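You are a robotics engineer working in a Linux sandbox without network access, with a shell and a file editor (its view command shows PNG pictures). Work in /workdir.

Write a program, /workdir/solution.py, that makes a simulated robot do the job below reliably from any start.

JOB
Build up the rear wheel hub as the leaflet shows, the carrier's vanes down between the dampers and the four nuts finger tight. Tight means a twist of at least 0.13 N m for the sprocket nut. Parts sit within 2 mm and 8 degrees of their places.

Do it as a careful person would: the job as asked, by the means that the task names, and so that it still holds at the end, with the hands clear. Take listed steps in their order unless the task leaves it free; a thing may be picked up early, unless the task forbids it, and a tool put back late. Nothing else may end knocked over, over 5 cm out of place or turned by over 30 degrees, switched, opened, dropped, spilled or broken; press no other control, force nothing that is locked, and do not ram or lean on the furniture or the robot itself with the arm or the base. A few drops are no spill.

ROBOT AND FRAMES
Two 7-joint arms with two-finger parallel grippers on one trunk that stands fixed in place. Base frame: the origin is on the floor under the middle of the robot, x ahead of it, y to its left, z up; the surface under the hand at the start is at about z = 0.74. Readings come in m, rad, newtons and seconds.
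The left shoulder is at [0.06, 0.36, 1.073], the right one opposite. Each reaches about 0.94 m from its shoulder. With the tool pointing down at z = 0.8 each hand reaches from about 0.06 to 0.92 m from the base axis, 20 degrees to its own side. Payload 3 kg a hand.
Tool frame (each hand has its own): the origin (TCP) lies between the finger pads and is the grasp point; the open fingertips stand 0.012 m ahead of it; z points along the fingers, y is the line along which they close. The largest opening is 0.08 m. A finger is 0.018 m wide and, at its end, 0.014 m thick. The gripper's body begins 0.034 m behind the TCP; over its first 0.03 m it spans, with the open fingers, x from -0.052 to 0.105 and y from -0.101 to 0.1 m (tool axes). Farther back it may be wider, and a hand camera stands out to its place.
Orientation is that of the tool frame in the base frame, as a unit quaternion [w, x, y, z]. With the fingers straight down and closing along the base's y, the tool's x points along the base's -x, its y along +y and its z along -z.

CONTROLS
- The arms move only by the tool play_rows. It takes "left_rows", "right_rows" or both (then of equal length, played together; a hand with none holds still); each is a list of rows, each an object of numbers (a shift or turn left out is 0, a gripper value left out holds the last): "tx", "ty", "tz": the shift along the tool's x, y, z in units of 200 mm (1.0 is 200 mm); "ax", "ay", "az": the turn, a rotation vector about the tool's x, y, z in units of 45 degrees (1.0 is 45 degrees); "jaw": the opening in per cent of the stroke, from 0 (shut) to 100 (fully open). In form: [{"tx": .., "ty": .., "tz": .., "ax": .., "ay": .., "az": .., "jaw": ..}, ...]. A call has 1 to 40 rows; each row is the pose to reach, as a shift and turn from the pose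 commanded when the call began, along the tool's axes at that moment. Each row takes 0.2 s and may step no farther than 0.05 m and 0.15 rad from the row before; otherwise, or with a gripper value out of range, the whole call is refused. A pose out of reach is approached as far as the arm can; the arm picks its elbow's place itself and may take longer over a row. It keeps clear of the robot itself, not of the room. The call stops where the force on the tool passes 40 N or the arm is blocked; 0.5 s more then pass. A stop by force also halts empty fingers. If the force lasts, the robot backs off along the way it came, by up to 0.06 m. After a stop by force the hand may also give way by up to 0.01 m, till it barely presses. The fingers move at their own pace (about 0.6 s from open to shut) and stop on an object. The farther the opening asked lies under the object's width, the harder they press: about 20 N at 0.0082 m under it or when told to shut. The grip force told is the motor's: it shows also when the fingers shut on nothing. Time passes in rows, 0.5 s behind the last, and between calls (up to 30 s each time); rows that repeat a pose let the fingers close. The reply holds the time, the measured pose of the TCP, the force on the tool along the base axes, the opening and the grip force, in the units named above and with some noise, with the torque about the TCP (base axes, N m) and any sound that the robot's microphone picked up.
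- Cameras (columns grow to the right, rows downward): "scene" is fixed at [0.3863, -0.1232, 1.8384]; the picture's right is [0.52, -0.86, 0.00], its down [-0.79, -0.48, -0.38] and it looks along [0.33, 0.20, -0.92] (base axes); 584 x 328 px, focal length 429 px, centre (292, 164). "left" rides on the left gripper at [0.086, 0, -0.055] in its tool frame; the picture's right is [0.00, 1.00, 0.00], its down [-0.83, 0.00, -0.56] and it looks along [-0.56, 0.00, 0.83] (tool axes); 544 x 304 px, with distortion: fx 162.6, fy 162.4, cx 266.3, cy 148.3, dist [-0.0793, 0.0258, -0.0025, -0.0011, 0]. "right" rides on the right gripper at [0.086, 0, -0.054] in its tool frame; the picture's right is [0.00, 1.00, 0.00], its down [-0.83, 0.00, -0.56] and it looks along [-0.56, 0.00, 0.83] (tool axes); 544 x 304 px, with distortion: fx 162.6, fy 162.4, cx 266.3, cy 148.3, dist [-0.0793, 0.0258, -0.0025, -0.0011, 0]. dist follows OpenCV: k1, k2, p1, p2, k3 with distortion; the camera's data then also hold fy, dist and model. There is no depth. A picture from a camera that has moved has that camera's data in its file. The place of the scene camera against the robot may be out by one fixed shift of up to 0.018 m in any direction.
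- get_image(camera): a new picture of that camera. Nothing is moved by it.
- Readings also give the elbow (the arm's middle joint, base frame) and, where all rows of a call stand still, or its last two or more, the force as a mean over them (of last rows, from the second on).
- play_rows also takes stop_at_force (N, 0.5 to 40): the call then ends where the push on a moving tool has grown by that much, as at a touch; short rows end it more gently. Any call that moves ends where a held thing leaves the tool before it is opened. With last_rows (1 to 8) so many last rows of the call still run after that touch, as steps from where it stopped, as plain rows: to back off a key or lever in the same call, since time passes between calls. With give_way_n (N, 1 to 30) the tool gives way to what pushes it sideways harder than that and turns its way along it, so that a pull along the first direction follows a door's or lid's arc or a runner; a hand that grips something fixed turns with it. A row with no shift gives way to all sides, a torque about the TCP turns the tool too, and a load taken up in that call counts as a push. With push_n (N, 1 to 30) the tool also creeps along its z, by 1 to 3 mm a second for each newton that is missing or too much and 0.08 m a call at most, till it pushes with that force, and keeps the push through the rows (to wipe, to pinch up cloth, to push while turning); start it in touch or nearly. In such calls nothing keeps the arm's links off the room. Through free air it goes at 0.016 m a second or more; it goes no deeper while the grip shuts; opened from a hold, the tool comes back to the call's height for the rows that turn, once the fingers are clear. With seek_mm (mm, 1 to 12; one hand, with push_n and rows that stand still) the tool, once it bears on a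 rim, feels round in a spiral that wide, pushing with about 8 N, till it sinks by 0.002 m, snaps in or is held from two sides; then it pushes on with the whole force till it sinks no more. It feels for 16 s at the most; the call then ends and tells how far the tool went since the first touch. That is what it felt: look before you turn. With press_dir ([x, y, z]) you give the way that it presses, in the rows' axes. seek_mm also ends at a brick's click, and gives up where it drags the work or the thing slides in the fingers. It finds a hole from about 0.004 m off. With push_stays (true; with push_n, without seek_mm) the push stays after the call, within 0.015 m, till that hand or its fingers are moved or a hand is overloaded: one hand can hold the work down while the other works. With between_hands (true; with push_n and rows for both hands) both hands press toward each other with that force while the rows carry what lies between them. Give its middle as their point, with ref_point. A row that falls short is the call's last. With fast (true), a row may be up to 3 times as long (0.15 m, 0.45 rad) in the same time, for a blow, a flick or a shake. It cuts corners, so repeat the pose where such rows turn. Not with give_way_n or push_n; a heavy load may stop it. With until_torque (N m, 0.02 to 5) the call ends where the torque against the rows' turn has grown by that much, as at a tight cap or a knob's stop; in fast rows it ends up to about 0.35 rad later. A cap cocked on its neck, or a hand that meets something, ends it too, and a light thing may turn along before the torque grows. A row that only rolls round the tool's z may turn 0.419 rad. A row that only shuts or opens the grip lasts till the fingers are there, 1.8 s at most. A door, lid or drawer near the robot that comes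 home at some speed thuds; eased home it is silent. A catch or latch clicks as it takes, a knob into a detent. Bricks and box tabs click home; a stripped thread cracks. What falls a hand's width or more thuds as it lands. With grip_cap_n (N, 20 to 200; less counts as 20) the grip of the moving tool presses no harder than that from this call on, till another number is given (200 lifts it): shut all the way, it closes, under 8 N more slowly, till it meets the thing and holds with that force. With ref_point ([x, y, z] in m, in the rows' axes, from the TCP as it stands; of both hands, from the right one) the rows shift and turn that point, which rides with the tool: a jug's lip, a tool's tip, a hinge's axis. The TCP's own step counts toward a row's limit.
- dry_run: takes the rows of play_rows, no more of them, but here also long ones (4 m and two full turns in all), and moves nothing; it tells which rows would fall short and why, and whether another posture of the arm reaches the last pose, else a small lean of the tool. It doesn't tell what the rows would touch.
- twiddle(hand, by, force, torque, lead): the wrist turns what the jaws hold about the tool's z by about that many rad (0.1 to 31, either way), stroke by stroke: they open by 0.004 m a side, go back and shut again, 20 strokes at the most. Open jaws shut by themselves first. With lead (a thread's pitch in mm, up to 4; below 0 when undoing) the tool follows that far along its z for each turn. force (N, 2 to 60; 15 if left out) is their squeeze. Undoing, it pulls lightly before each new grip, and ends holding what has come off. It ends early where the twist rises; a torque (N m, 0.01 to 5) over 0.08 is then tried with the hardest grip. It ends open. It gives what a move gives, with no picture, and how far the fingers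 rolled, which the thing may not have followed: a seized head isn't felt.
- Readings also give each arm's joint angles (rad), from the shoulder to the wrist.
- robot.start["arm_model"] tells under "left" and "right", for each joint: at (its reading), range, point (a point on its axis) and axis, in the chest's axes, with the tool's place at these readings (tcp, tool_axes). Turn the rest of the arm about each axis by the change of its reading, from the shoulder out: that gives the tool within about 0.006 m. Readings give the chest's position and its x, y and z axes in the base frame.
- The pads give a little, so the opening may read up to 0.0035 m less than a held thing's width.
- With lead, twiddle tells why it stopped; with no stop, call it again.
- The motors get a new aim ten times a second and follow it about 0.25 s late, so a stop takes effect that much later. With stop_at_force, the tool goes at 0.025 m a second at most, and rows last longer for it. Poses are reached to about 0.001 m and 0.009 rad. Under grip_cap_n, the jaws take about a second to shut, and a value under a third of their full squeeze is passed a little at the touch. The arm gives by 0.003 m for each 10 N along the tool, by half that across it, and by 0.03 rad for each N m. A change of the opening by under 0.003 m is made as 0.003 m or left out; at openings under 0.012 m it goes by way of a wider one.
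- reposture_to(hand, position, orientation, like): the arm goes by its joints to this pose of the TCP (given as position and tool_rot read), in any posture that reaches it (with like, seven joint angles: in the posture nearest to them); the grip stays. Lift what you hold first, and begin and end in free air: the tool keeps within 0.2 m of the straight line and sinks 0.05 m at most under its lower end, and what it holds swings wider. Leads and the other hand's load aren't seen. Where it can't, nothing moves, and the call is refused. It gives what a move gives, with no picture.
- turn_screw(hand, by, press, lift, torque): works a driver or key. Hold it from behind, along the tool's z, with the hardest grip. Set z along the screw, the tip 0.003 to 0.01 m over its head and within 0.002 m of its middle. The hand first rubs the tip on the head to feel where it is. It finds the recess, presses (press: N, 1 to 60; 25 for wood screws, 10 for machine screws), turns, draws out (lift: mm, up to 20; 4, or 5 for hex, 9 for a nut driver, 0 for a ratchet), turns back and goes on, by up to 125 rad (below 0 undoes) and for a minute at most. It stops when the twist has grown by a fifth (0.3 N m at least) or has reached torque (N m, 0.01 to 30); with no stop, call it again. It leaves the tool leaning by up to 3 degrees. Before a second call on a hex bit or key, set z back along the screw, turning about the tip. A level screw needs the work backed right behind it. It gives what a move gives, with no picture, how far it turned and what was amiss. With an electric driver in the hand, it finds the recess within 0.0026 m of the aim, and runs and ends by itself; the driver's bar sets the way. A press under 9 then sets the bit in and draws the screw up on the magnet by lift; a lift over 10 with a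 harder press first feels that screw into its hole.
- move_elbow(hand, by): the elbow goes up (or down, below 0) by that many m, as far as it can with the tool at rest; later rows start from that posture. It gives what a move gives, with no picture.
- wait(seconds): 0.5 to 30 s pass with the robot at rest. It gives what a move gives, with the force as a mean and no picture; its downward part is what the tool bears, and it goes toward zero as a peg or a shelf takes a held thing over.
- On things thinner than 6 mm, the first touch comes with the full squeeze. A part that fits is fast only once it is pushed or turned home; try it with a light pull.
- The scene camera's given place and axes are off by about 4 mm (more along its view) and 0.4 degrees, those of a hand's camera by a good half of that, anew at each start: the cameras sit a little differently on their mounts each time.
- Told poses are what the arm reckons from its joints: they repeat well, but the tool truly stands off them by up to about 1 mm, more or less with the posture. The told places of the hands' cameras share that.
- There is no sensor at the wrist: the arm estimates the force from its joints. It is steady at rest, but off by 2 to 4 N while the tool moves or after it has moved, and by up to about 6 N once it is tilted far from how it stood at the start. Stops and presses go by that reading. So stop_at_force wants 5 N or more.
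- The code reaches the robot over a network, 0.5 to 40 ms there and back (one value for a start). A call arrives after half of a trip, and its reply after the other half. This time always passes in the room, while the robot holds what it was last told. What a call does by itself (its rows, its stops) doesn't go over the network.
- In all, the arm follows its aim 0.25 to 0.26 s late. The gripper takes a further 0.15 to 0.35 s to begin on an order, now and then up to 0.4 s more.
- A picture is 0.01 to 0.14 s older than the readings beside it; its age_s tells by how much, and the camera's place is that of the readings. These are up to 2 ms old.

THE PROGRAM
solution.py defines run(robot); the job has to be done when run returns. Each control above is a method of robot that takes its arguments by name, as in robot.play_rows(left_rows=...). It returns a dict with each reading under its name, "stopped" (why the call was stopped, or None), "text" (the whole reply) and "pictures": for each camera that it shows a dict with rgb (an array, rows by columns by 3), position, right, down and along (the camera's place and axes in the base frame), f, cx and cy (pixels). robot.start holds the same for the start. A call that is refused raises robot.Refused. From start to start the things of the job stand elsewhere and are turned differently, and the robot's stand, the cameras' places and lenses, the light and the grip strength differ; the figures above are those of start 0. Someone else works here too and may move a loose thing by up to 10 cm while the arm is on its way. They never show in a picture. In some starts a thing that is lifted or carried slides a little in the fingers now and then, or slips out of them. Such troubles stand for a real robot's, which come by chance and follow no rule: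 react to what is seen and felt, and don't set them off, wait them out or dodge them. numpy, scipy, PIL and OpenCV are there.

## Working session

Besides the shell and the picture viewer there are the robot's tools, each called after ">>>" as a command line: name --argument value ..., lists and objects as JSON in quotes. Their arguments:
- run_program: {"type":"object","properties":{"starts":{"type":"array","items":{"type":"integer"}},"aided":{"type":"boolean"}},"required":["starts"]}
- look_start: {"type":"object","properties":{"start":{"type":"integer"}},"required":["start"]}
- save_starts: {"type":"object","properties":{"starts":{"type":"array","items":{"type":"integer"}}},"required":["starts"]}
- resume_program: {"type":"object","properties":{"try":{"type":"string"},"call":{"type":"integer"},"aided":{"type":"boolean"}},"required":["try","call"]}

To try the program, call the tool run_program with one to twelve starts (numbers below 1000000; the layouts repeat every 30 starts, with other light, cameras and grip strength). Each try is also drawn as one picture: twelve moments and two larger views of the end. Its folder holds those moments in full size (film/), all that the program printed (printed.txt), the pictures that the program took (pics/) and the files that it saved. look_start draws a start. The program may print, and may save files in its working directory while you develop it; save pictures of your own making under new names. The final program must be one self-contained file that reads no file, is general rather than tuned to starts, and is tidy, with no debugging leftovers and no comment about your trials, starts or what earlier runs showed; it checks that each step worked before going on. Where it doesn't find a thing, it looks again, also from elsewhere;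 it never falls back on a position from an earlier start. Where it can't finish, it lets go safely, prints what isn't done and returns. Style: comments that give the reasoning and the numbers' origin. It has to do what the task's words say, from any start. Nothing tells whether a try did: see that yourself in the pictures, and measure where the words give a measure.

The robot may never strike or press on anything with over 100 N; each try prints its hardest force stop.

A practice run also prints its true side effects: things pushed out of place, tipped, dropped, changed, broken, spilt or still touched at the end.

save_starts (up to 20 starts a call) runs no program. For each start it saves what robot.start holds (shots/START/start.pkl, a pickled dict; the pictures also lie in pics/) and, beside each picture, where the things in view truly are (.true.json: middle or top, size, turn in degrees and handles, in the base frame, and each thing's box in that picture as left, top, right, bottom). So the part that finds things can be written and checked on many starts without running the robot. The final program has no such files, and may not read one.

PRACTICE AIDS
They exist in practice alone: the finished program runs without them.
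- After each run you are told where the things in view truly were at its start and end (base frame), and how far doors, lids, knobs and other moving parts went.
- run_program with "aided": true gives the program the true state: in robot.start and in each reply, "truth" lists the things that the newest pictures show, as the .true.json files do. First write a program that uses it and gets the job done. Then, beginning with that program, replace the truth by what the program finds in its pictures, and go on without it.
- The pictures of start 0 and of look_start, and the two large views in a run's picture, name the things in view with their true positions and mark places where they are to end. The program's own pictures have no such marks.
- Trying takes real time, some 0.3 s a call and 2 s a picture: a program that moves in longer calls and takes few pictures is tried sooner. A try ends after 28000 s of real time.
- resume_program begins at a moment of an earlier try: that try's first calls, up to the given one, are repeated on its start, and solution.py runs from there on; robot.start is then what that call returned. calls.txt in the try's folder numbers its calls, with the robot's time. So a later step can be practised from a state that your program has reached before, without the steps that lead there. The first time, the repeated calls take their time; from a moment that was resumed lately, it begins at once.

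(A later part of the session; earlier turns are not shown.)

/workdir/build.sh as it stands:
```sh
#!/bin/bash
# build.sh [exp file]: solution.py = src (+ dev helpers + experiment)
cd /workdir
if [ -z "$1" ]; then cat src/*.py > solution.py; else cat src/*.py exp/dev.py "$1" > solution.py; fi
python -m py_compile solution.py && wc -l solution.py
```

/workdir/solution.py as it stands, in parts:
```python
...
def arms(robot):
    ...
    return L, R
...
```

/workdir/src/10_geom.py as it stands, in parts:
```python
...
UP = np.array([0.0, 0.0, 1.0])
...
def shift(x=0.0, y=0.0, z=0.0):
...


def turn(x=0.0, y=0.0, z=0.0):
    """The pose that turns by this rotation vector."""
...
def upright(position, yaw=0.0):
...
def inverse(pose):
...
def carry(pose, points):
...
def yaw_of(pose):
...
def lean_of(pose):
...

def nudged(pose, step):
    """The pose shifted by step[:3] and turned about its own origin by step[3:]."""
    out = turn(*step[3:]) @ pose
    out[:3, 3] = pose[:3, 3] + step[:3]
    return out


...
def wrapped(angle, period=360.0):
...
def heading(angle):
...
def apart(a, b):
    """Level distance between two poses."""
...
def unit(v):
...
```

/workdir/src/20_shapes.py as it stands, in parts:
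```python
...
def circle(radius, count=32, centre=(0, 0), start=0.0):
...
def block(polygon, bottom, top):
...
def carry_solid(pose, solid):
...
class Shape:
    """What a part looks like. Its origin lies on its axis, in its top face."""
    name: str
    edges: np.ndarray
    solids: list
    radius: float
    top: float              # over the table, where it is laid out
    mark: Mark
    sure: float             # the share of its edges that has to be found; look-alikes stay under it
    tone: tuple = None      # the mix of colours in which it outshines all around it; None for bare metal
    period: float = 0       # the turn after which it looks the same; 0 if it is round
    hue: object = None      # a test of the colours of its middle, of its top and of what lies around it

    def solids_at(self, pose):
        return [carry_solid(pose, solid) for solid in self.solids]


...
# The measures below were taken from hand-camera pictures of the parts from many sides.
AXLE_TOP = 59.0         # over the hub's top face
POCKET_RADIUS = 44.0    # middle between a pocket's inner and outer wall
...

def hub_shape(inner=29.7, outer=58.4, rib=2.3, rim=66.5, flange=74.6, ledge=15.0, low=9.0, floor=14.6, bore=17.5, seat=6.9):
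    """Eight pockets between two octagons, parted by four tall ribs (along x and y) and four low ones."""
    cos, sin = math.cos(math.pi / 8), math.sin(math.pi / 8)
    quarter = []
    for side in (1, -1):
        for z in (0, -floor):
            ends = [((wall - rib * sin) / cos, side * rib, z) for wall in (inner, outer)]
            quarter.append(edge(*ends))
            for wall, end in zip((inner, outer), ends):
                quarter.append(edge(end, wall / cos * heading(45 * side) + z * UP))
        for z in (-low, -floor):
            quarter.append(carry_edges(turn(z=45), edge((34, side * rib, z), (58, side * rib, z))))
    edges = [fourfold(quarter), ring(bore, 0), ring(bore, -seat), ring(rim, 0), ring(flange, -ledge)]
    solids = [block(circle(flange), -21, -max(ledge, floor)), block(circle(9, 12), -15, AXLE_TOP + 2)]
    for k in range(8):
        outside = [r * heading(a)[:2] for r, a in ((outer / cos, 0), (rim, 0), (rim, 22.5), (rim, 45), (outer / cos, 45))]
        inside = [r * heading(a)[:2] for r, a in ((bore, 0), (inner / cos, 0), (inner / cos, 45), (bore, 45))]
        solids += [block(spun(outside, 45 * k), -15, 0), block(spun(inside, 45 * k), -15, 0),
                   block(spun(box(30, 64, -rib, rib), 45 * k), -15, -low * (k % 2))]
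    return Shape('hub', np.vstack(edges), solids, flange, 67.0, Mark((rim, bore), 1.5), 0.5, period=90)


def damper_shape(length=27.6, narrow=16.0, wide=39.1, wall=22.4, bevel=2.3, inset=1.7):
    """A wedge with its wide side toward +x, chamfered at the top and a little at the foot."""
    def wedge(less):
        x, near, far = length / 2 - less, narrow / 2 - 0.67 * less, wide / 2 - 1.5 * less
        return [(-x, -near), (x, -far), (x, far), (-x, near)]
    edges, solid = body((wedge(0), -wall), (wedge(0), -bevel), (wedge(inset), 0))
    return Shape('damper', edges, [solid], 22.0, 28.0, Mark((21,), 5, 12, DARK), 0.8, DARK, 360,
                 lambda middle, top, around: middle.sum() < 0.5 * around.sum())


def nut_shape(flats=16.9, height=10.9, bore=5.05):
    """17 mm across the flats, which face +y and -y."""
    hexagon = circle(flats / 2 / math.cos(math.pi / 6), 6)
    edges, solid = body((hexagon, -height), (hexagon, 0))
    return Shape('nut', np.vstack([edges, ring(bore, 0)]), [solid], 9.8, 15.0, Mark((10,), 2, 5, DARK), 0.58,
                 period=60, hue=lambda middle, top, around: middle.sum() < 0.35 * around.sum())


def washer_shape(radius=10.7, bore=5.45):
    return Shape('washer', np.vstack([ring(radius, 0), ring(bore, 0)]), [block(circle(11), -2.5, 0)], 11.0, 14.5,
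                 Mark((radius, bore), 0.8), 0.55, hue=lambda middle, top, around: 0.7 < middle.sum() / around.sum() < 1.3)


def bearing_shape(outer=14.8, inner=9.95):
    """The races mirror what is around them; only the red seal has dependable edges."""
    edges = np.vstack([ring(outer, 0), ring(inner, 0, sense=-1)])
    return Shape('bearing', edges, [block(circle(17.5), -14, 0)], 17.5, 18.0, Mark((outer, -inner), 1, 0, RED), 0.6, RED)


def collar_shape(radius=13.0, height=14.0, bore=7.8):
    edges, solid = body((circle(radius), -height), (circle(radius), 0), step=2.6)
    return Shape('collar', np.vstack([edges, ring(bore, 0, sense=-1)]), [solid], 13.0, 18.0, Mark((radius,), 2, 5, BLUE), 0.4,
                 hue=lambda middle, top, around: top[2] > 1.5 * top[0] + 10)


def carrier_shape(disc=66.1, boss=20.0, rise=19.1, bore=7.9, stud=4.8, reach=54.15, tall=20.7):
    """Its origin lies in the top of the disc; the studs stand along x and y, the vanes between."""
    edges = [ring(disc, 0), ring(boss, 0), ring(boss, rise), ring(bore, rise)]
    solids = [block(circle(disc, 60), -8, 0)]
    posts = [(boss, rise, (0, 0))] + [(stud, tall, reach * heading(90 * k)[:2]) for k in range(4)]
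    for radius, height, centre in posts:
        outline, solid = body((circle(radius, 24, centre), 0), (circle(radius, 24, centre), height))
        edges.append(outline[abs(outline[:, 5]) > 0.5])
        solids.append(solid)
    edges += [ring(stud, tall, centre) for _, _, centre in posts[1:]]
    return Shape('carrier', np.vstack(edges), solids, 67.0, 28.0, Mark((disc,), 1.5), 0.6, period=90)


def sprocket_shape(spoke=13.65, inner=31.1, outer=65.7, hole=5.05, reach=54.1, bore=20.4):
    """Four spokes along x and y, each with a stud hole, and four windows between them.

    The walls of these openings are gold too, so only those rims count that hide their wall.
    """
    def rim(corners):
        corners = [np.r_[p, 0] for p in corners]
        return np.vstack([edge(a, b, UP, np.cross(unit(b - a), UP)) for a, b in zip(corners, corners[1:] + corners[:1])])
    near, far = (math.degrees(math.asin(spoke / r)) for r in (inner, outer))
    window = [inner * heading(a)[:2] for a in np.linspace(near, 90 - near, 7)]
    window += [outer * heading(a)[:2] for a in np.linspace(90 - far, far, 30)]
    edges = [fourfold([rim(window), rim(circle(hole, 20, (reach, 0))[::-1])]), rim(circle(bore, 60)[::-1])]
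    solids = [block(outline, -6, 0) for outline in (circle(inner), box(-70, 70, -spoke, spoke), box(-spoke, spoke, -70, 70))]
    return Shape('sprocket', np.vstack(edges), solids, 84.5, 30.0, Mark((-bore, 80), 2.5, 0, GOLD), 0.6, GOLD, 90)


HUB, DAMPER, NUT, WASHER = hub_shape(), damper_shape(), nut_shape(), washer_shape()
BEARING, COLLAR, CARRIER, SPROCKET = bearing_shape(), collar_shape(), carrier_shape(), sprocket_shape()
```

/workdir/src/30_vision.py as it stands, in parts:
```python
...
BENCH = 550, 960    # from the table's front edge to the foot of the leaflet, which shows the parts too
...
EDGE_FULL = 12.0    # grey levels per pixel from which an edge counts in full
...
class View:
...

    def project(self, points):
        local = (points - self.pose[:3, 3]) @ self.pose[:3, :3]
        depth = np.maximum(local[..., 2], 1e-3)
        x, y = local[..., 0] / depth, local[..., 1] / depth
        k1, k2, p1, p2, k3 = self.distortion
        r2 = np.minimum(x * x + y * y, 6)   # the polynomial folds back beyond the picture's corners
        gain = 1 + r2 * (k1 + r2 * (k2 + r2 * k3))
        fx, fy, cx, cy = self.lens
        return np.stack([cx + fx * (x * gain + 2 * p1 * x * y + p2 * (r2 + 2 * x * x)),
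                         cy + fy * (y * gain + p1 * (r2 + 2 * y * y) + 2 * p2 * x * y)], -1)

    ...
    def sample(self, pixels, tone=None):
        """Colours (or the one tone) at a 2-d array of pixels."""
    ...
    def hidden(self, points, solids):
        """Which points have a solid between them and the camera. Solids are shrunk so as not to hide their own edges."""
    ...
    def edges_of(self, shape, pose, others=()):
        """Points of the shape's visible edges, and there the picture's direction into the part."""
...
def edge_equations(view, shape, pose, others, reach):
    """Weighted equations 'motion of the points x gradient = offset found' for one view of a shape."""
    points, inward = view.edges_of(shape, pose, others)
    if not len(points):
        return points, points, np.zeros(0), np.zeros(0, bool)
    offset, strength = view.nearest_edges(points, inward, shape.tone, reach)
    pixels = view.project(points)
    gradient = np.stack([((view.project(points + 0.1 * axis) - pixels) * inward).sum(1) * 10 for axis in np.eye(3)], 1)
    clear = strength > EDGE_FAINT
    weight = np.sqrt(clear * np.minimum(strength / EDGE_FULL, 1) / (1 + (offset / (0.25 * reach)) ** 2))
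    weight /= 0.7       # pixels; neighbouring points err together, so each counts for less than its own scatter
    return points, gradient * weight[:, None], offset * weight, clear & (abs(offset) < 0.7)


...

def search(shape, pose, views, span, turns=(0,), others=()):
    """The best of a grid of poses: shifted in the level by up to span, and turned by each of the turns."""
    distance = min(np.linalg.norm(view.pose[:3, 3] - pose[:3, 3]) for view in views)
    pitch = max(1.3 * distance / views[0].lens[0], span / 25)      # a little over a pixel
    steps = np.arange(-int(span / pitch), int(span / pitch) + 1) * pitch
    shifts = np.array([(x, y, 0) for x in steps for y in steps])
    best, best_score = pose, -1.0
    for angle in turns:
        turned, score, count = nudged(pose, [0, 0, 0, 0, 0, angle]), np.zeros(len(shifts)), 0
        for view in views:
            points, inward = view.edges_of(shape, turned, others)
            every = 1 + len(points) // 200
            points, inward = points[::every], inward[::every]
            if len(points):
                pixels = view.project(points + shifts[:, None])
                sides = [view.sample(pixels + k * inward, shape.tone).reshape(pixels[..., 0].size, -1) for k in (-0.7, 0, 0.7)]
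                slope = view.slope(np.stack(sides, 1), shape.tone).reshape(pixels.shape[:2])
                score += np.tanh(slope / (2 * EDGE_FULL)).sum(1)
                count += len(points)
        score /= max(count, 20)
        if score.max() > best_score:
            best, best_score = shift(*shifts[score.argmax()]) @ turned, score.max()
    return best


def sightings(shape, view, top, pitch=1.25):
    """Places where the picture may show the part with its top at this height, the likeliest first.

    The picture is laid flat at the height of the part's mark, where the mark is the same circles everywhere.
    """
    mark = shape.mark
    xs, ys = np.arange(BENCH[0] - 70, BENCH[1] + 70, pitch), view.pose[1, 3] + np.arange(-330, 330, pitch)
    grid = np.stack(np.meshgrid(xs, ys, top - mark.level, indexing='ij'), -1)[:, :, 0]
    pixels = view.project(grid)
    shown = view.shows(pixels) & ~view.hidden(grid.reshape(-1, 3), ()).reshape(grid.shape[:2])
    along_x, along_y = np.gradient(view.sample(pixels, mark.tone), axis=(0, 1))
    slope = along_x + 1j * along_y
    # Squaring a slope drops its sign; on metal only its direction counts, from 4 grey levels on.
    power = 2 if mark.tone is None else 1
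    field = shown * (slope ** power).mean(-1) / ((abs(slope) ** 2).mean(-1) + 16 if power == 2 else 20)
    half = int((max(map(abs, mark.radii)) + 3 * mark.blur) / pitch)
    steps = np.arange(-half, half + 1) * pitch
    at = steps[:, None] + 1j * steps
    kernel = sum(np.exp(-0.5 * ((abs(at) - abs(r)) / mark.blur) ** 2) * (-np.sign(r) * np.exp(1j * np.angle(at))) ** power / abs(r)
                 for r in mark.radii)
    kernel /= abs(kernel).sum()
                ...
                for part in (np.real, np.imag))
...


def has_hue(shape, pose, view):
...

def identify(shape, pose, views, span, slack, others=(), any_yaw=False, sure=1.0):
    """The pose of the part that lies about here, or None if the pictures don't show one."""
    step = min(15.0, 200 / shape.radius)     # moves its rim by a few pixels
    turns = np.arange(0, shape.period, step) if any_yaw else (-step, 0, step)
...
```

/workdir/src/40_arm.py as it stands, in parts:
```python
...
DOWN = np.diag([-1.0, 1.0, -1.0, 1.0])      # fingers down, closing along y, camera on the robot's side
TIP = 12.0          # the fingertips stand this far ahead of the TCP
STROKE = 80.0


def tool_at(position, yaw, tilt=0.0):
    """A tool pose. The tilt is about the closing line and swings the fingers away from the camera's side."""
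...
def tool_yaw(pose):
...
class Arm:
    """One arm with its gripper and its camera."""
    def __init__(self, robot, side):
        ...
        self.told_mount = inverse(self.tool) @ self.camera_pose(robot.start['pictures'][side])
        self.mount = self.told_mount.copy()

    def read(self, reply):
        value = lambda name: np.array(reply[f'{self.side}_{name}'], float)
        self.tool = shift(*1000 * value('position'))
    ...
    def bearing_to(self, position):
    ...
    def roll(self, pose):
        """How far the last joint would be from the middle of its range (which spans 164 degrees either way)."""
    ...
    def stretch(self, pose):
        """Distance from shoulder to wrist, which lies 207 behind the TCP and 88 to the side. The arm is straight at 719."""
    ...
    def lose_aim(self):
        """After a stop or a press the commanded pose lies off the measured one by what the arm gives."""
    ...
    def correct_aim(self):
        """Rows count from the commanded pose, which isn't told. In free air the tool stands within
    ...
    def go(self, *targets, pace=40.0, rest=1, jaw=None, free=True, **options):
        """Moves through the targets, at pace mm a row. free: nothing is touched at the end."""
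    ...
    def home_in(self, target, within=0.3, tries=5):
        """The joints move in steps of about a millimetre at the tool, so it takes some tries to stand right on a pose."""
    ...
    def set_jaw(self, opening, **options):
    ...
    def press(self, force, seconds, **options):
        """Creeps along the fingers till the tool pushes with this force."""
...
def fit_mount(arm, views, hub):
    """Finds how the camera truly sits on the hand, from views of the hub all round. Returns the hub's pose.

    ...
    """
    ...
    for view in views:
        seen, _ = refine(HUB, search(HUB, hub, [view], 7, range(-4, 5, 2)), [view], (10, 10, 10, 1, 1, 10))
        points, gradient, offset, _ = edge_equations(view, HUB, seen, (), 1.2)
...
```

```bash
cd /workdir; python - <<'EOF'
s=open('src/20_shapes.py').read()
s=s.replace("    top: float              # over the table, where it is laid out\n","    tops: tuple             # its top over the table: as it is laid out, or lying on a tray or on the table\n")
s=s.replace("flange, 67.0, Mark","flange, (HUB_HEIGHT,), Mark").replace("22.0, 28.0, Mark","22.0, (28, 24), Mark").replace("9.8, 15.0, Mark","9.8, (15, 11), Mark")
s=s.replace("11.0, 14.5,\n","11.0, (14.5, 6.5, 2.5),\n").replace("17.5, 18.0, Mark","17.5, (18, 14), Mark").replace("13.0, 18.0, Mark","13.0, (18, 14), Mark")
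s=s.replace("67.0, 28.0, Mark","67.0, (28, 24), Mark").replace("84.5, 30.0, Mark","84.5, (30, 10, 6), Mark")
old=s[s.index("AXLE_TOP = 59.0"):s.index("def hub_shape")]
s=s.replace(old,"HUB_HEIGHT = 67.0   # its top face over the table\nAXLE_TOP = 61.0     # over the hub's top face\n\n\n").replace("AXLE_TOP + 2","AXLE_TOP")
open('src/20_shapes.py','w').write(s)

s=open('src/30_vision.py').read()
s=s.replace("(1 + (offset / (0.25 * reach)) ** 2))","(1 + (offset / (0.25 + 0.2 * reach)) ** 2))")
old=s[s.index("def search("):s.index("def sightings")]
new='''def search(shape, poses, views, span, others=()):
    """The best of these poses, each also shifted in the level by up to span."""
    distance = min(np.linalg.norm(view.pose[:3, 3] - poses[0][:3, 3]) for view in views)
    pitch = max(1.3 * distance / views[0].lens[0], span / 25)      # a little over a pixel
    steps = np.arange(-int(span / pitch), int(span / pitch) + 1) * pitch
    shifts = np.array([(x, y, 0) for x in steps for y in steps])
    best, best_score = poses[0], -1.0
    for pose in poses:
        score, count = np.zeros(len(shifts)), 0
        for view in views:
            points, inward = view.edges_of(shape, pose, others)
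            every = 1 + len(points) // 200
            points, inward = points[::every], inward[::every]
            if len(points):
                pixels = view.project(points + shifts[:, None])
                sides = [view.sample(pixels + k * inward, shape.tone).reshape(pixels[..., 0].size, -1) for k in (-0.7, 0, 0.7)]
                slope = view.slope(np.stack(sides, 1), shape.tone).reshape(pixels.shape[:2])
                score += np.tanh(slope / (2 * EDGE_FULL)).sum(1)
                count += len(points)
        score /= max(count, 20)
        if score.max() > best_score:
            best, best_score = shift(*shifts[score.argmax()]) @ pose, score.max()
    return best


def turned(shape, pose, steps=None):
    """The pose, turned by so many steps either way (or all round); a step moves the part's rim by a few pixels."""
    step = min(15.0, 200 / shape.radius)
    angles = np.arange(0, shape.period, step) if steps is None else step * np.arange(-steps, steps + 1)
    return [pose @ turn(z=angle) for angle in angles] if shape.period else [pose]


def identify(shape, poses, views, span, slack, others=()):
    """The pose of the part that lies about like one of these, or None if the pictures don't show one."""
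    pose, share = refine(shape, search(shape, poses, views, span, others), views, slack, others)
    return pose if share >= shape.sure else None


'''
s=s.replace(old,new)
s=s[:s.index("\n\ndef identify(shape, pose, views")]
s+='''

def find(shape, view, top, count, allowed, others=()):
    """Poses of up to count such parts in the picture, at the places that are allowed."""
    found = []
    for position in [p for p in sightings(shape, view, top) if allowed(p)][:2 * count + 3]:
        if len(found) < count and all(math.dist(position[:2], pose[:2, 3]) > shape.radius for pose in found):
            span = 3 + min(shape.radius, 24) / 4
            pose = identify(shape, turned(shape, upright(position)), [view], span, (5, 5, 2, 0.3, 0.3, 10), others)
            if pose is not None and has_hue(shape, pose, view):
                found.append(levelled(pose))
    return found
'''
s=s.replace('''    def project(self, points):''','''    def seen_from(self, frame):
        """The same picture, with everything told in another frame."""
        view = copy.copy(self)
        view.pose, view.blinds = inverse(frame) @ self.pose, [carry_solid(inverse(frame), solid) for solid in self.blinds]
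        return view

    def project(self, points):''')
open('src/30_vision.py','w').write(s)

s=open('src/10_geom.py').read()
s=s.replace('''def nudged(''','''def levelled(pose, height=None):
    """The pose without its lean, and at this height if one is given."""
    return upright((*pose[:2, 3], pose[2, 3] if height is None else height), yaw_of(pose))


def at_least(pose, height):
    return shift(z=max(0.0, height - pose[2, 3])) @ pose


def nudged(''')
open('src/10_geom.py','w').write(s)

s=open('src/40_arm.py').read()
s=s.replace("search(HUB, hub, [view], 7, range(-4, 5, 2))","search(HUB, turned(HUB, hub, 2), [view], 8)")
s=s.replace('''        self.mount = self.told_mount.copy()
''','''        self.mount = self.told_mount.copy()
        self.table = TABLE      # the table's height as this arm reckons it
        self.parked = False
''')
s=s.replace("STROKE = 80.0\n","STROKE = 80.0\nTABLE = 740.0       # as the task tells it; each arm then feels for it\n")
open('src/40_arm.py','w').write(s)
EOF
cat > src/50_grasp.py <<'EOF'


# ---------------------------------------------------------------- grips

@dataclass(eq=False)
class Handling:
    """How a part is held and put in its seat. Heights count from where it is when seated."""
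    grips: list         # (position, yaw) of the tool on the part
    width: float        # the opening that a good grip reads
    wide: float         # the opening with which the fingers go round it
    entry: float        # under this height it may meet the axle, a stud or its neighbours
    release: float      # it is let go here, where it is well guided and the hand is still clear
    probe: tuple        # the opening with which the fingertips then feel it, and how far over its top
    tilt: float = 35.0  # how far the hand may lean to reach it

    def grasps(self):
        tilts = np.arange(-self.tilt, self.tilt + 1, 5)
        return [tool_at(position, yaw, tilt) for position, yaw in self.grips for tilt in tilts]


def all_round(height, step=15, start=0):
    return [((0, 0, height), yaw) for yaw in range(start, 360, step)]


HANDLING = {
    # The palm would meet the axle before the bearing is down, and the fingertips can't reach it there.
    BEARING: Handling(all_round(3), 34.3, 56, 68, 18, None),
    # One pad lies on a slanting side and the other on the wide end's corner, so the wedge can't squirt out.
    DAMPER: Handling([((6.9, -2.9 * side, 6), 22.5 * side + flip) for side in (1, -1) for flip in (0, 180)],
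                     34.3, 48, 24, 7.5, (0, 0), tilt=15),
    # These two are taken by the boss and through the windows, between the studs.
    CARRIER: Handling(all_round(15, 90, 45), 38.6, 58, 68.5, 0.5, (20, 19.1), tilt=10),
    SPROCKET: Handling(all_round(3, 90, 45), 59.7, 78, 44.5, 4, (48, 0), tilt=15),
    WASHER: Handling(all_round(7), 21.1, 38, 15.7, 6.5, (14, 0), tilt=25),
    # A nut is screwed on by the wrist, so it has to sit square in the hand. It goes 3 onto the stud's plain tip.
    NUT: Handling(all_round(3.5, 60), 16.5, 33, 13.3, 10, (12.5, 0), tilt=0),
    COLLAR: Handling(all_round(3), 25.3, 44, 25.4, 1.5, (18, 0)),
}


def hand_outline(opening):
    """Points on the fingers, the palm and the camera, in the tool's frame."""
    fingers = [(x, side * (opening / 2 + y), z) for x in (-9, 0, 9) for side in (1, -1)
               for y, z in ((0, TIP), (14, TIP), (19, -12), (26, -34))]
    palm = [(x, y, z) for x, z in ((-32, -60), (-22, -34), (0, -34), (22, -34), (32, -60)) for y in range(-100, 101, 10)]
    camera = [(x, y, -40) for x in range(60, 106, 15) for y in range(-22, 23, 11)]
    return np.array(fingers + palm + camera, float)


def clearance(tool, opening, posts, table):
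    """The least room between the hand and upright cylinders (x, y, radius, top), the trays' rims or the leaflet."""
    points = carry(tool, hand_outline(opening))
    posts = np.array(posts, float).reshape(-1, 4)
    beside = np.linalg.norm(points[:, None, :2] - posts[:, :2], axis=-1) - posts[:, 2]
    from_posts = np.maximum(beside, points[:, 2:] - posts[:, 3]).min(initial=math.inf)
    from_rims = points[24:, 2].min() - (table + 17)     # the fingertips feel their own way past a rim
    from_leaflet = (BENCH[1] + 10 + 0.2 * (points[:, 2] - table) - points[:, 0]).min()      # it leans back
    return min(from_posts, from_rims, from_leaflet)


def strain(arm, tool, opening, posts):
    """How awkward a pose of the hand is; infinite where it can't be had."""
    if abs(arm.roll(tool)) > 150 or arm.stretch(tool) > 712:
        return math.inf
    room = clearance(tool, opening, posts, arm.table)
    if room < 0:
        return math.inf
    askew = abs(wrapped(tool_yaw(tool) - arm.bearing_to(tool[:3, 3])))
    return askew / 90 + lean_of(tool @ DOWN) / 5 + max(0.0, arm.stretch(tool) - 695) / 3 + max(0.0, 8 - room)


def alike(shape, pose):
    """All poses in which the part would sit in the same way."""
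    return [pose @ turn(z=angle) for angle in np.arange(0, 360, shape.period or 15)]
EOF
cat > src/60_job.py <<'EOF'


# ---------------------------------------------------------------- the job

# The leaflet's steps, with the seats in the hub's frame. A pocket's middle lies 44 from the axle and a stud 54.1;
# the heights are those of each part's top, added up from the parts under it.
STUDS = [turn(z=90 * k) @ shift(x=54.1) for k in range(4)]
STEPS = [
    (BEARING, [shift(z=7.0)]),
    (DAMPER, [turn(z=side * angle) @ shift(44, 0, 9.4) for angle in (22.5, 67.5, 112.5, 157.5) for side in (1, -1)]),
    (CARRIER, [shift(z=16.5)]),
    (SPROCKET, [shift(z=22.5)]),
    (WASHER, [stud @ shift(z=25.0) for stud in STUDS]),
    (NUT, [stud @ shift(z=35.9) for stud in STUDS]),
    (COLLAR, [shift(z=49.6)]),
]
TRAVEL = HUB_HEIGHT + 120   # the TCP over the table, where even the carrier's vanes pass 20 over the axle
LOOKOUT = HUB_HEIGHT + 95   # ... and where the empty fingers do
PITCH = 1.5                 # of the studs' thread
RESTING = (5, 5, 1, 0.3, 0.3, 5)    # the slack of a fit for a part that stands level at a known height


class Setback(Exception):
    """An attempt went wrong in a way that another one may mend."""


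class Stuck(Exception):
    """The job can't go on."""


@dataclass(eq=False)
class Part:
    """A loose part: where it was last seen, the yaws at which the fingers met something, and how often it was missed."""
    shape: Shape
    pose: np.ndarray
    blocked: tuple = ()
    misses: int = 0


class Job:
    def __init__(self, robot):
        self.arms = [Arm(robot, 'left'), Arm(robot, 'right')]
        self.arm = None         # the one at work; the other waits at its side
        self.hub = None
        self.fitted = [(HUB, np.eye(4))]
        self.loose = []
        self.hints = {}         # for each kind of part, where one was last
        self.load = None        # the part in the hand, with the place it came from
        self.held = None        # ... and its pose in the tool's frame

    # ------------------------------------------------------------ moving

    def move(self, *targets, **options):
        stopped = self.arm.go(*targets, **options)
        if stopped:
            raise Setback(stopped)

    def travel(self, target, jaw=None):
        """Straight up, across over everything, and straight down. The jaws change only on the way across."""
        height = self.arm.table + (TRAVEL if self.load else LOOKOUT)
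        if self.arm.aim[2, 3] < height - 5:
            self.move(at_least(self.arm.aim, height), rest=0)
        over = at_least(target, height)
        self.move(over, over, target, jaw=jaw)

    def park(self):
        self.travel(tool_at((600, 480 * self.arm.sign, 950), 0), STROKE)
        self.arm.parked = True

    def use(self, arm):
        for other in self.arms:
            if other is not arm and not other.parked:
                self.arm = other
                self.park()
        self.arm, arm.parked = arm, False

    def nearer_arm(self, position):
        return self.arms[0] if position[1] > 0 else self.arms[1]

    def lower(self, target, pace):
        """Goes down till it touches something. Returns how far short of the target it is."""
        for _ in range(2):      # the force reading also jumps by itself; a true touch comes again
            stopped = self.arm.go(target, pace=pace, stop_at_force=7)
            short = self.arm.tool[2, 3] - target[2, 3]
            if not stopped or short < 1.5:
                break
        return short

    def feel(self, position, yaw, opening, clear):
        """The height of what the fingertips meet, coming down from clear over this position."""
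        self.move(tool_at(position + (TIP + clear) * UP, yaw), jaw=opening, rest=3)
        self.lower(tool_at(position + (TIP + 1.5) * UP, yaw), 5)
        self.arm.press(10, 1.4)
        return self.arm.tool[2, 3] - TIP

    # ------------------------------------------------------------ looking

    def lookouts(self, near):
        """Tool poses from which the bench is searched: by this place first, then all over, then with the hand turned."""
        grid = [(x, y) for x in (690, 790) for y in (-440, -270, -100, 100, 270, 440)]
        spots = [(np.clip(near[0] - 20, 620, 790), np.clip(near[1], -500, 500)), *sorted(grid, key=lambda spot: math.dist(spot, near))]
        return [(sweep, tool_at((*spot, TABLE + LOOKOUT), yaw)) for sweep, yaw in enumerate((0, 50, -50)) for spot in spots]

    def look_from(self, tool):
        if not self.load:
            self.use(self.nearer_arm(tool[:3, 3]))
        while self.arm.stretch(tool) > 700:
            tool = shift(*-10 * heading(self.arm.bearing_to(tool[:3, 3]))) @ tool
        self.travel(at_least(tool, self.arm.table + TRAVEL) if self.load else tool, None if self.load else STROKE)
        return self.arm.look()

    def missing(self, shape):
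        seats = next(seats for kind, seats in STEPS if kind is shape)
        return len(seats) - sum(kind is shape for kind, _ in self.fitted)

    def survey(self, tool, sweep=0):
        """Notes the loose parts that are seen from there, the large ones first."""
        view = self.look_from(tool)
        bulk = [carry_solid(self.hub, block(circle(HUB.radius, 16), -HUB_HEIGHT, 0))]
        for shape in sorted(HANDLING, key=lambda shape: -shape.radius):
            if not self.missing(shape):
                continue
            # A damper's corner can pass for a nut, and so can the dark corners of the hub.
            taken = [(self.hub, 90)] + [(part.pose, 26) for part in self.loose if part.shape is DAMPER and shape is not DAMPER]
            allowed = lambda p: all(math.dist(p[:2], pose[:2, 3]) > room for pose, room in taken) and not view.hidden(p[None], bulk)[0]
            for pose in find(shape, view, self.arm.table + shape.tops[sweep % len(shape.tops)], self.missing(shape) + 1, allowed):
                known = [part for part in self.loose if part.shape is shape and apart(part.pose, pose) < max(shape.radius, 15)]
                if known:
                    known[0].pose = pose
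                else:
                    self.loose.append(Part(shape, pose))

    def candidates(self, shape):
        """The loose parts of this kind; they are looked for if none is known."""
        for sweep, tool in self.lookouts(self.hints[shape]):
            parts = [part for part in self.loose if part.shape is shape and part.misses < 3]
            if parts:
                return parts
            self.survey(tool, sweep)
        raise Stuck(f'no {shape.name} is to be found')

    def face(self):
        """The uppermost large part of the hub, by which it is located, and that part's seat."""
        return [(shape, seat) for shape, seat in self.fitted if shape.radius > 60][-1]

    def in_the_way(self, of, view):
        solids = [solid for shape, seat in self.fitted if shape is not of for solid in shape.solids_at(self.hub @ seat)]
        return solids + (self.load.shape.solids_at(view.tool @ self.held) if self.load else [])

    def see_hub(self, view):
        """Corrects the hub's pose by a picture. Tells whether it is about where it was."""
        shape, seat = self.face()
        height = self.arm.table + HUB_HEIGHT
        poses = turned(shape, levelled(self.hub, height) @ seat, 1)
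        pose = identify(shape, poses, [view], 6, (5, 5, 0.3, 0.3, 0.3, 5), self.in_the_way(shape, view))
        if pose is not None:
            self.hub = levelled(pose @ inverse(seat), height)
        return pose is not None

    def find_hub(self):
        shape, seat = self.face()
        last = upright((BENCH[1] - 200, 0, 0)) if self.hub is None else self.hub
        for _, tool in self.lookouts(last[:2, 3]):
            view = self.look_from(tool)
            load = self.load.shape.solids_at(view.tool @ self.held) if self.load else []
            for pose in find(shape, view, self.arm.table + HUB_HEIGHT + seat[2, 3], 1, lambda p: True, load):
                self.hub = upright(pose[:3, 3], yaw_of(last) + wrapped(yaw_of(pose) - yaw_of(last), 90)) @ inverse(seat)
                return
        raise Stuck('the hub is not to be found')

    def check_hub(self, yaw=None):
        """Looks at the hub with the empty hand from right over it, where errors of the arm are those of the placing."""
        arm = self.arm
        for _ in range(3):
            self.use(arm)
            position = levelled(self.hub, arm.table + LOOKOUT)[:3, 3]
            tool = tool_at(position, arm.bearing_to(position) if yaw is None else yaw)
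            while arm.stretch(tool) > 700:
                tool = shift(*-10 * heading(arm.bearing_to(position))) @ tool
            self.travel(tool, STROKE)
            view = arm.look()
            if self.see_hub(view):
                return view
            self.find_hub()
        raise Stuck('the hub is not seen clearly')

    # ------------------------------------------------------------ setting up

    def calibrate(self, position, turns):
        """Learns the camera's mount from views of the hub with the hand turned by these angles."""
        arm, views = self.arm, []
        for angle in turns:
            self.travel(tool_at(position, arm.bearing_to(position) + arm.sign * angle), STROKE)
            views.append(arm.look())
        if any(identify(HUB, turned(HUB, self.hub, 2), [view], 10, (10, 10, 10, 1, 1, 10)) is None for view in views[-2:]):
            raise Setback('the hub is not where it was')
        self.hub = levelled(fit_mount(arm, views, self.hub))

    def pull_hub(self):
        """The hub stands too far out for an upright hand, so it is drawn nearer by one of its ribs.

        At the goal its foot is still on the table, and the left hand reaches the farthest stud.
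        """
        goal = np.array([638.0, np.clip(self.hub[1, 3], -108, 108)])
        if abs(goal - self.hub[:2, 3]).max() < 14:
            return True
        self.use(self.nearer_arm(self.hub[:3, 3]))
        arm = self.arm
        self.calibrate(levelled(self.hub, arm.table + LOOKOUT)[:3, 3] - 80 * heading(arm.bearing_to(self.hub[:3, 3])), (60, 0, -60))
        grasps = [self.hub @ tool_at((-44, 0, 2.5), 0, tilt) for tilt in range(0, 31, 2)]
        grasp = next((grasp for grasp in grasps if arm.stretch(grasp) < 695), grasps[-1])
        self.travel(shift(z=25) @ grasp, 14)
        if self.lower(grasp, 5) > 4:
            raise Setback('the fingers missed the pockets')
        arm.set_jaw(0)
        if not 2 < arm.opening < 10:
            raise Setback('the fingers missed the rib')
        way = np.r_[goal - self.hub[:2, 3], 0]
        lag = 7 * unit(way)     # the arm gives by this much under the pull
        self.move(shift(*way + lag) @ arm.aim, pace=5, free=False)
        self.move(shift(*-0.7 * lag) @ arm.aim, pace=5, free=False)
        arm.set_jaw(14)
        arm.lose_aim()
        self.hub = shift(*way) @ self.hub
        self.find_hub()
        return False

    def gauge(self, arm):
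        """Calibrates an arm's camera all round the hub, and its heights by touching the hub's rim."""
        self.use(arm)
        self.calibrate(levelled(self.hub, arm.table + LOOKOUT - 10)[:3, 3], (90, 0, -90, -180))
        yaw = arm.bearing_to(self.hub[:3, 3])
        rim = self.hub[:3, 3] - 62 * heading(yaw)
        self.travel(tool_at(rim + 75 * UP, yaw), 0)
        felt = self.feel(rim, yaw, 0, 8)
        if abs(felt - self.hub[2, 3]) > 5:
            raise Setback('the rim is not where it was seen')
        arm.mount = shift(z=self.hub[2, 3] - felt) @ arm.mount
        arm.table, self.hub = felt - HUB_HEIGHT, levelled(self.hub, felt)
        return True

    def set_up(self):
        self.find_hub()
        start = self.hub[1, 3]
        self.persist('bring the hub within reach', self.pull_hub, self.find_hub)
        # The trays stand to either side of where the hub was.
        for arm in self.arms:
            self.persist('gauge the hub', lambda: self.gauge(arm), self.find_hub)
            for x in (690, 790):
                self.survey(tool_at((x, start + 280 * arm.sign, arm.table + LOOKOUT), 0))
        for shape in HANDLING:
            self.hints[shape] = 740, start + (280 if shape in (DAMPER, WASHER, NUT) else -280)

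    # ------------------------------------------------------------ taking a part

    def posts(self, but=None):
        """What stands about, as upright cylinders."""
        hub, top = self.hub[:3, 3], max(seat[2, 3] for _, seat in self.fitted)
        reach = max(shape.radius for shape, _ in self.fitted)
        posts = [(*hub[:2], 8, hub[2] + AXLE_TOP), (*hub[:2], reach, hub[2] + top + 22 * (self.face()[0] is not HUB))]
        return posts + [(*part.pose[:2, 3], part.shape.radius, part.pose[2, 3] + 22 * (part.shape is CARRIER))
                        for part in self.loose if part is not but]

    def placing(self, arm, shape, seat, held):
        """The easiest of the ways in which the part can sit in this seat: its strain, and the part's pose on the hub."""
        handling, axle = HANDLING[shape], self.posts()[:1] if shape is DAMPER else []
        tool = lambda pose: self.hub @ pose @ shift(z=handling.release) @ inverse(held)
        # A nut is turned clockwise by half a turn from there.
        cost = lambda pose: strain(arm, tool(pose), handling.wide, axle) if shape is not NUT else \
            strain(arm, tool(pose), handling.wide, axle) + abs(arm.roll(tool(pose)) - 90) / 10
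        return min(((cost(pose), pose) for pose in alike(shape, seat)), key=lambda option: option[0])

    def plan(self, part, seat, arms):
        """The easiest way to take the part and put it in the seat: its strain, the arm, and the tool's pose on the part."""
        handling, posts, options = HANDLING[part.shape], self.posts(but=part), []
        for arm in arms:
            for grasp in handling.grasps():
                tool = part.pose @ grasp
                bad = sum(abs(wrapped(tool_yaw(tool) - yaw, 180)) < 35 for yaw in part.blocked)
                options.append((strain(arm, tool, handling.wide, posts) + 20 * bad + arm.stretch(tool) / 200, arm, grasp))
        best = math.inf, None, None
        for cost, arm, grasp in sorted(options, key=lambda option: option[0])[:40]:
            if cost < best[0]:
                cost += self.placing(arm, part.shape, seat, inverse(grasp))[0]
                best = (cost, arm, grasp) if cost < best[0] else best
        return best

    def examine(self, part, grasp, views, span, steps):
        """Fits the part to the near pictures, on whatever it may be lying."""
        shape = part.shape
        poses = [pose for top in shape.tops for pose in turned(shape, levelled(part.pose, self.arm.table + top), steps)]
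        pose = identify(shape, poses, views, span, RESTING)
        if pose is None:
            self.loose.remove(part)
            self.survey(self.lookouts(part.pose[:2, 3])[0][1])
            for other in self.loose:
                other.misses += (part.misses + 1) * (other.shape is shape and apart(other.pose, part.pose) < 10)
            raise Setback(f'the {shape.name} is not where it was')
        part.pose = levelled(pose)

    def take(self, shape, seat):
        handling = HANDLING[shape]
        plans = [(self.plan(part, seat, self.arms), part) for part in self.candidates(shape)]
        (cost, arm, grasp), part = min(plans, key=lambda plan: plan[0][0] + 10 * plan[1].misses + apart(plan[1].pose, self.hub) / 200)
        self.hints[shape] = part.pose[:2, 3]
        if arm is None:
            part.misses = 3
            raise Setback(f'the {shape.name} is out of reach')
        self.use(arm)
        if shape.radius > 60:       # it will hide most of the hub
            self.check_hub(tool_yaw(self.hub @ self.placing(arm, shape, seat, inverse(grasp))[1] @ grasp))
        # From a little beyond, the camera looks down more steeply, so an error in height tells less on the place.
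        tool = part.pose @ grasp
        spots = [shift(*beyond * heading(tool_yaw(tool)) + over * UP) @ tool for beyond, over in ((40, 45), (20, 60), (0, 80))]
        self.travel(next((spot for spot in spots if strain(arm, spot, STROKE, self.posts()) < cost + 3), spots[-1]), STROKE)
        views = [arm.look()]
        self.examine(part, grasp, views, 12, 2)
        self.move(shift(z=25) @ part.pose @ grasp, jaw=handling.wide, rest=2)
        views.append(arm.look())
        self.examine(part, grasp, views, 3, 0)
        part.misses += 1
        # A part that lies flat lets the fingertips down a little less far.
        if self.lower(part.pose @ grasp, 10) > 3.5:
            part.blocked += (tool_yaw(arm.tool),)
            raise Setback(f'the fingers met something by the {shape.name}')
        arm.set_jaw(0)
        if abs(arm.opening - handling.width) > 2:
            raise Setback(f'the grip on the {shape.name} is {arm.opening:.1f} wide')
        # The fingers centre the part between them; along the pads it stays where it was.
        miss = (inverse(arm.tool) @ part.pose @ grasp)[:3, 3]
        self.loose.remove(part)
        self.load, self.held = part, shift(miss[0], 0, miss[2]) @ inverse(grasp)
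        self.move(shift(z=25) @ arm.aim, pace=10, rest=0)

    # ------------------------------------------------------------ fitting a part

    def see_load(self, view):
        """Corrects the part's pose in the hand by a picture."""
        shape = self.load.shape
        if abs(self.arm.opening - HANDLING[shape].width) > 3:
            raise Setback(f'the {shape.name} has slipped')
        frame = upright((view.tool @ self.held)[:3, 3], tool_yaw(view.tool))
        expected = inverse(frame) @ view.tool @ self.held
        pose = identify(shape, [expected], [view.seen_from(frame)], 4, (2, 1, 0.4, 0.3, 0.5, 2))
        if pose is not None:
            self.held = inverse(view.tool) @ frame @ pose

    def over(self, seat, height):
        """The tool's pose that has the part this far over its seat."""
        return self.hub @ seat @ shift(z=height) @ inverse(self.held)

    def sight(self, seat, height, travel=False):
        """Holds the part this far over its seat, and looks at both."""
        for _ in range(3):
            (self.travel if travel else self.move)(self.over(seat, height))
            view = self.arm.look()
            self.see_load(view)
            if self.see_hub(view):
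                return
            self.find_hub()
            travel = True
        raise Setback('the hub is not seen clearly')

    def insert(self, seat):
        """Brings the part down to where it is let go."""
        arm, shape = self.arm, self.load.shape
        handling = HANDLING[shape]
        high = arm.table + TRAVEL - self.over(seat, 0)[2, 3]
        self.sight(seat, high, travel=True)
        for attempt in range(3):
            if high > handling.entry + 25 or attempt:
                self.sight(seat, handling.entry + 8)
            self.move(self.over(seat, handling.entry + 3), pace=10)
            arm.home_in(self.over(seat, handling.entry + 3), 0.4, 3)
            goal = self.over(seat, handling.release)
            # Slowly while it finds its way on, then as fast as a guarded move goes.
            first = self.over(seat, max(handling.entry - 8, handling.release))
            if self.lower(first, 2) > 1.8 and attempt:
                arm.press(12, 1.0, seek_mm=3)
            if arm.tool[2, 3] - first[2, 3] < 1.8 and (first[2, 3] - goal[2, 3] < 1 or self.lower(goal, 5) < 1.8):
                return
            self.move(shift(z=self.over(seat, handling.entry + 8)[2, 3] - arm.aim[2, 3]) @ arm.aim, pace=10)
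        raise Setback(f'the {shape.name} does not go in')

    def spin(self, angle, sink=0.0):
        rows = math.ceil(abs(angle) / 23.5)     # a row may roll by 24 degrees
        stopped = self.arm.play([self.arm.aim @ shift(z=sink * k / rows) @ turn(z=angle * k / rows) for k in range(1, rows + 1)])
        if stopped:
            raise Setback(stopped)

    def screw(self, seat):
        """Runs the nut down by half turns, till it stays put and the fingers ride over its corners.

        That takes the grip (about 20 N) times the nut's side (9.8 mm): 0.2 N m, and more with friction.
        """
        arm, height, tight = self.arm, HANDLING[NUT].release, 0
        self.move(self.over(seat, height - 0.8), free=False)
        flats = arm.opening
        for stroke in range(20):
            # Read at two angles 30 degrees apart, one of which is near a corner.
            openings = []
            for angle in (150, 30) if height < 3 else (180,):
                self.spin(angle, PITCH * angle / 360)
                openings.append(arm.opening)
            tight = tight + 1 if max(openings) > flats + 1.2 else 0
            arm.set_jaw(25)
            if tight == 2:
                return
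            self.spin(-180)
            arm.correct_aim()
            height = max(height - PITCH / 2, 0.0)
            self.move(self.over(seat, height), rest=0)
            arm.set_jaw(0)
        raise Setback('the nut does not get tight')

    def verify(self, shape, seat):
        """Feels for the part's top, which also presses it home. The bearing is out of the fingers' reach and is looked at."""
        handling, yaw = HANDLING[shape], tool_yaw(self.arm.aim)
        if handling.probe:
            opening, level = handling.probe
            top = (self.hub @ seat)[:3, 3] + level * UP
            self.move(tool_at(top + (TIP + 12) * UP, yaw), pace=10, rest=0)
            error = self.feel(top, yaw, opening, 12) - top[2]
        else:
            view = self.check_hub()
            poses = [self.hub @ seat @ shift(z=z) for z in range(0, 61, 4)]
            pose = identify(shape, poses, [view], 2, (0.5, 0.5, 5, 1, 1, 1), self.in_the_way(shape, view))
            error = math.inf if pose is None else pose[2, 3] - poses[0][2, 3]
        if abs(error) > 2:
            raise Setback(f'the {shape.name} is {error:.1f} off its seat')

    def fit(self, shape, seat):
        self.take(shape, seat)
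        cost, seat = self.placing(self.arm, shape, seat, self.held)
        self.insert(seat)
        self.load = None
        if shape is NUT:
            self.screw(seat)
        else:
            self.arm.set_jaw(HANDLING[shape].width + 11)
        self.verify(shape, seat)
        self.fitted.append((shape, seat))
        return True

    # ------------------------------------------------------------ mishaps

    def let_go(self):
        """Puts what the hand holds back where it came from, and draws the hand up."""
        arm, part = self.arm, self.load
        arm.lose_aim()
        if part and arm.opening > HANDLING[part.shape].width - 3:
            tool = part.pose @ inverse(self.held)
            self.travel(shift(z=15) @ tool)
            self.lower(tool, 5)
            self.loose.append(part)
        elif part:
            self.hints[part.shape] = arm.tool[:2, 3]
        self.load = None
        arm.set_jaw(min(arm.opening + 10, STROKE))
        arm.go(at_least(arm.aim, arm.table + LOOKOUT))

    def persist(self, what, attempt, after_setback=None, tries=6):
        """Repeats the attempt till it tells that it has worked."""
        for _ in range(tries):
            try:
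                if attempt():
                    return
            except Setback as why:
                print(f'Trying again to {what}: {why}')
                self.let_go()
                if after_setback:
                    after_setback()
        raise Stuck(f'could not {what}')

    def build(self):
        self.set_up()
        for shape, seats in STEPS:
            for seat in seats:
                self.persist(f'fit a {shape.name}', lambda: self.fit(shape, seat))

    def finish(self):
        if self.load:
            self.let_go()
        self.use(self.arm)
        self.park()


def run(robot):
    job = Job(robot)
    try:
        job.build()
    except (Stuck, Setback, robot.Refused) as why:
        print('Stopped:', why)
    try:
        job.finish()
    except (Setback, robot.Refused) as why:
        print('The hands could not be cleared:', why)
    undone = [f'{job.missing(shape)} x {shape.name}' for shape, _ in STEPS if job.missing(shape)]
    print('Not fitted: ' + ', '.join(undone) if undone else 'The hub is built up and the nuts are tight.')
EOF
cat > exp/dev.py <<'EOF'


# ======== development helpers
import pickle, os, sys, time, traceback
LOG, FITS, TR = [], [], open('trace.txt', 'w')
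COUNT = [0]
def tr(*a): print(*a, file=TR, flush=True)
_print = print
def print(*a, **k):
    _print(*a, **k)
    if 'file' not in k: _print('>>>', *a, file=TR, flush=True)
_look, _play, _refine, _run = Arm.look, Arm.play, refine, run
def fmt(T): return '%s yaw %.2f lean %s' % (np.round(T[:3, 3], 2), yaw_of(T), np.round(np.degrees(T[:2, 2]), 2))
def look(self, tag=''):
    v = _look(self)
    tag = tag or sys._getframe(1).f_code.co_name
    LOG.append(dict(tag=tag, side=self.side, pose=v.pose.copy(), tool=v.tool.copy(), blinds=v.blinds, lens=v.lens, dist=v.distortion, image=v.image.round().clip(0, 255).astype(np.uint8), opening=self.opening, truth=LAST.get('truth')))
    v.index = len(LOG) - 1
    tr(' look', v.index, tag, 'call', COUNT[0])
    return v
def play(self, poses, jaw=None, **o):
    s = _play(self, poses, jaw, **o)
    r = self.reply
    extra = [l for l in r['text'].split('\n') if not l.startswith(('left', 'right', 'chest', 'clock', 'stopped in', 'truth'))]
    tr('  %s c%d t%.1f n%d' % (self.side[0], COUNT[0], r['clock'], len(poses)), np.round(self.tool[:3, 3], 1), 'y%.1f' % tool_yaw(self.tool), 'err', np.round(self.tool[:3, 3] - poses[-1][:3, 3], 1), 'F', self.force, 'op %.1f/%.0f' % (self.opening, r[self.side + '_grasp_force']), o or '', (s or '')[:110], extra or '')
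    return s
def refine(shape, pose, views, slack, others=(), *a, **k):
    T, q = _refine(shape, pose, views, slack, others, *a, **k)
    f = sys._getframe(1); names = []
    while f and len(names) < 3: names.append(f.f_code.co_name); f = f.f_back
    idx = [getattr(v, 'index', -1) for v in views]
    FITS.append(dict(shape=shape.name, pose=T, q=q, views=idx, poses=[v.pose.copy() for v in views], who=names))
    if 'find' not in names or q >= shape.sure: tr('   fit#%d' % (len(FITS) - 1), shape.name, names[1], idx, fmt(T), 'q %.2f' % q)
    return T, q
Arm.look, Arm.play = look, play
SHAPES = {s.name: s for s in (HUB, *HANDLING)}
def keep(name, obj): pickle.dump(obj, open(name + '.pkl', 'wb'))
def fetch(run, name): return pickle.load(open('/workdir/runs/%s/%s.pkl' % (run, name), 'rb'))
STATES = {}
def snapshot(job):
    STATES[COUNT[0]] = dict(hub=job.hub, fitted=[(s.name, p) for s, p in job.fitted], loose=[(p.shape.name, p.pose, p.blocked, p.misses) for p in job.loose], hints={s.name: h for s, h in job.hints.items()},
        arm=job.arm.side, arms=[(inverse(a.told_mount) @ a.mount, a.table, a.parked) for a in job.arms])
def restore(job, run, call):
    s = fetch(run, 'states')[call]; COUNT[0] += call
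    job.hub = s['hub']; job.fitted = [(SHAPES[n], p) for n, p in s['fitted']]; job.loose = [Part(SHAPES[n], *r) for n, *r in s['loose']]; job.hints = {SHAPES[n]: h for n, h in s['hints'].items()}
    job.arm = job.arms[s['arm'] == 'right']
    for a, (m, t, p) in zip(job.arms, s['arms']): a.mount, a.table, a.parked = a.told_mount @ m, t, p
def wrap(name, before=None):
    f = getattr(Job, name)
    def g(self, *a, **k):
        if before: before(self, *a)
        r = f(self, *a, **k)
        if name in ('lower', 'feel'): tr('   %s -> %.2f' % (name, r if name == 'lower' else r - a[0][2]))
        return r
    setattr(Job, name, g)
def on_fit(job, shape, seat):
    snapshot(job); tr('== fit', shape.name, np.round(seat[:3, 3]), 'call', COUNT[0], 'real %.0f' % (time.time() - T0), 'loose', ' '.join('%s%d' % (n[:3], sum(p.shape.name == n for p in job.loose)) for n in SHAPES))
wrap('fit', on_fit); wrap('lower'); wrap('feel')
LAST = {}
T0 = time.time()
class Counting:
    def __init__(self, robot): self._r = robot; self.start = robot.start; self.Refused = robot.Refused
    def __getattr__(self, name):
        f = getattr(self._r, name)
        def g(**k):
            COUNT[0] += 1; r = f(**k); LAST.clear(); LAST.update(r); return r
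        return g
def run(robot):
    robot = Counting(robot)
    for side in ('left', 'right'):
        if side not in robot.start.get('pictures', {}):
            robot.start.setdefault('pictures', {})[side] = robot.get_image(camera=side)['pictures'][side]
    try:
        globals().get('body_', _run)(robot)
    except Exception:
        print(traceback.format_exc()[-900:])
    finally:
        keep('log', LOG); keep('fits', FITS); keep('states', STATES)
        print('real %.0f s, sim %.0f s, %d calls, %d looks' % (time.time() - T0, LAST.get('clock', 0), COUNT[0], len(LOG)))
EOF
echo "" > exp/none.py; ./build.sh exp/none.py
```

```text
1317 solution.py
```

```bash
cd /workdir; python - <<'EOF'
s=open('src/60_job.py').read()
s=s.replace("levelled(self.hub, arm.table + LOOKOUT - 10)[:3, 3]","levelled(self.hub, arm.table + LOOKOUT)[:3, 3]")
s=s.replace("def examine(self, part, grasp, views","def examine(self, part, views").replace("self.examine(part, grasp, views","self.examine(part, views")
open('src/60_job.py','w').write(s)
s=open('src/50_grasp.py').read()
s=s.replace("34.3, 48, 24, 7.5, (0, 0), tilt=15","34.3, 48, 24, 7.5, (0, -1.0), tilt=15")
open('src/50_grasp.py','w').write(s)
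EOF
./build.sh exp/none.py
```

```text
1317 solution.py
```

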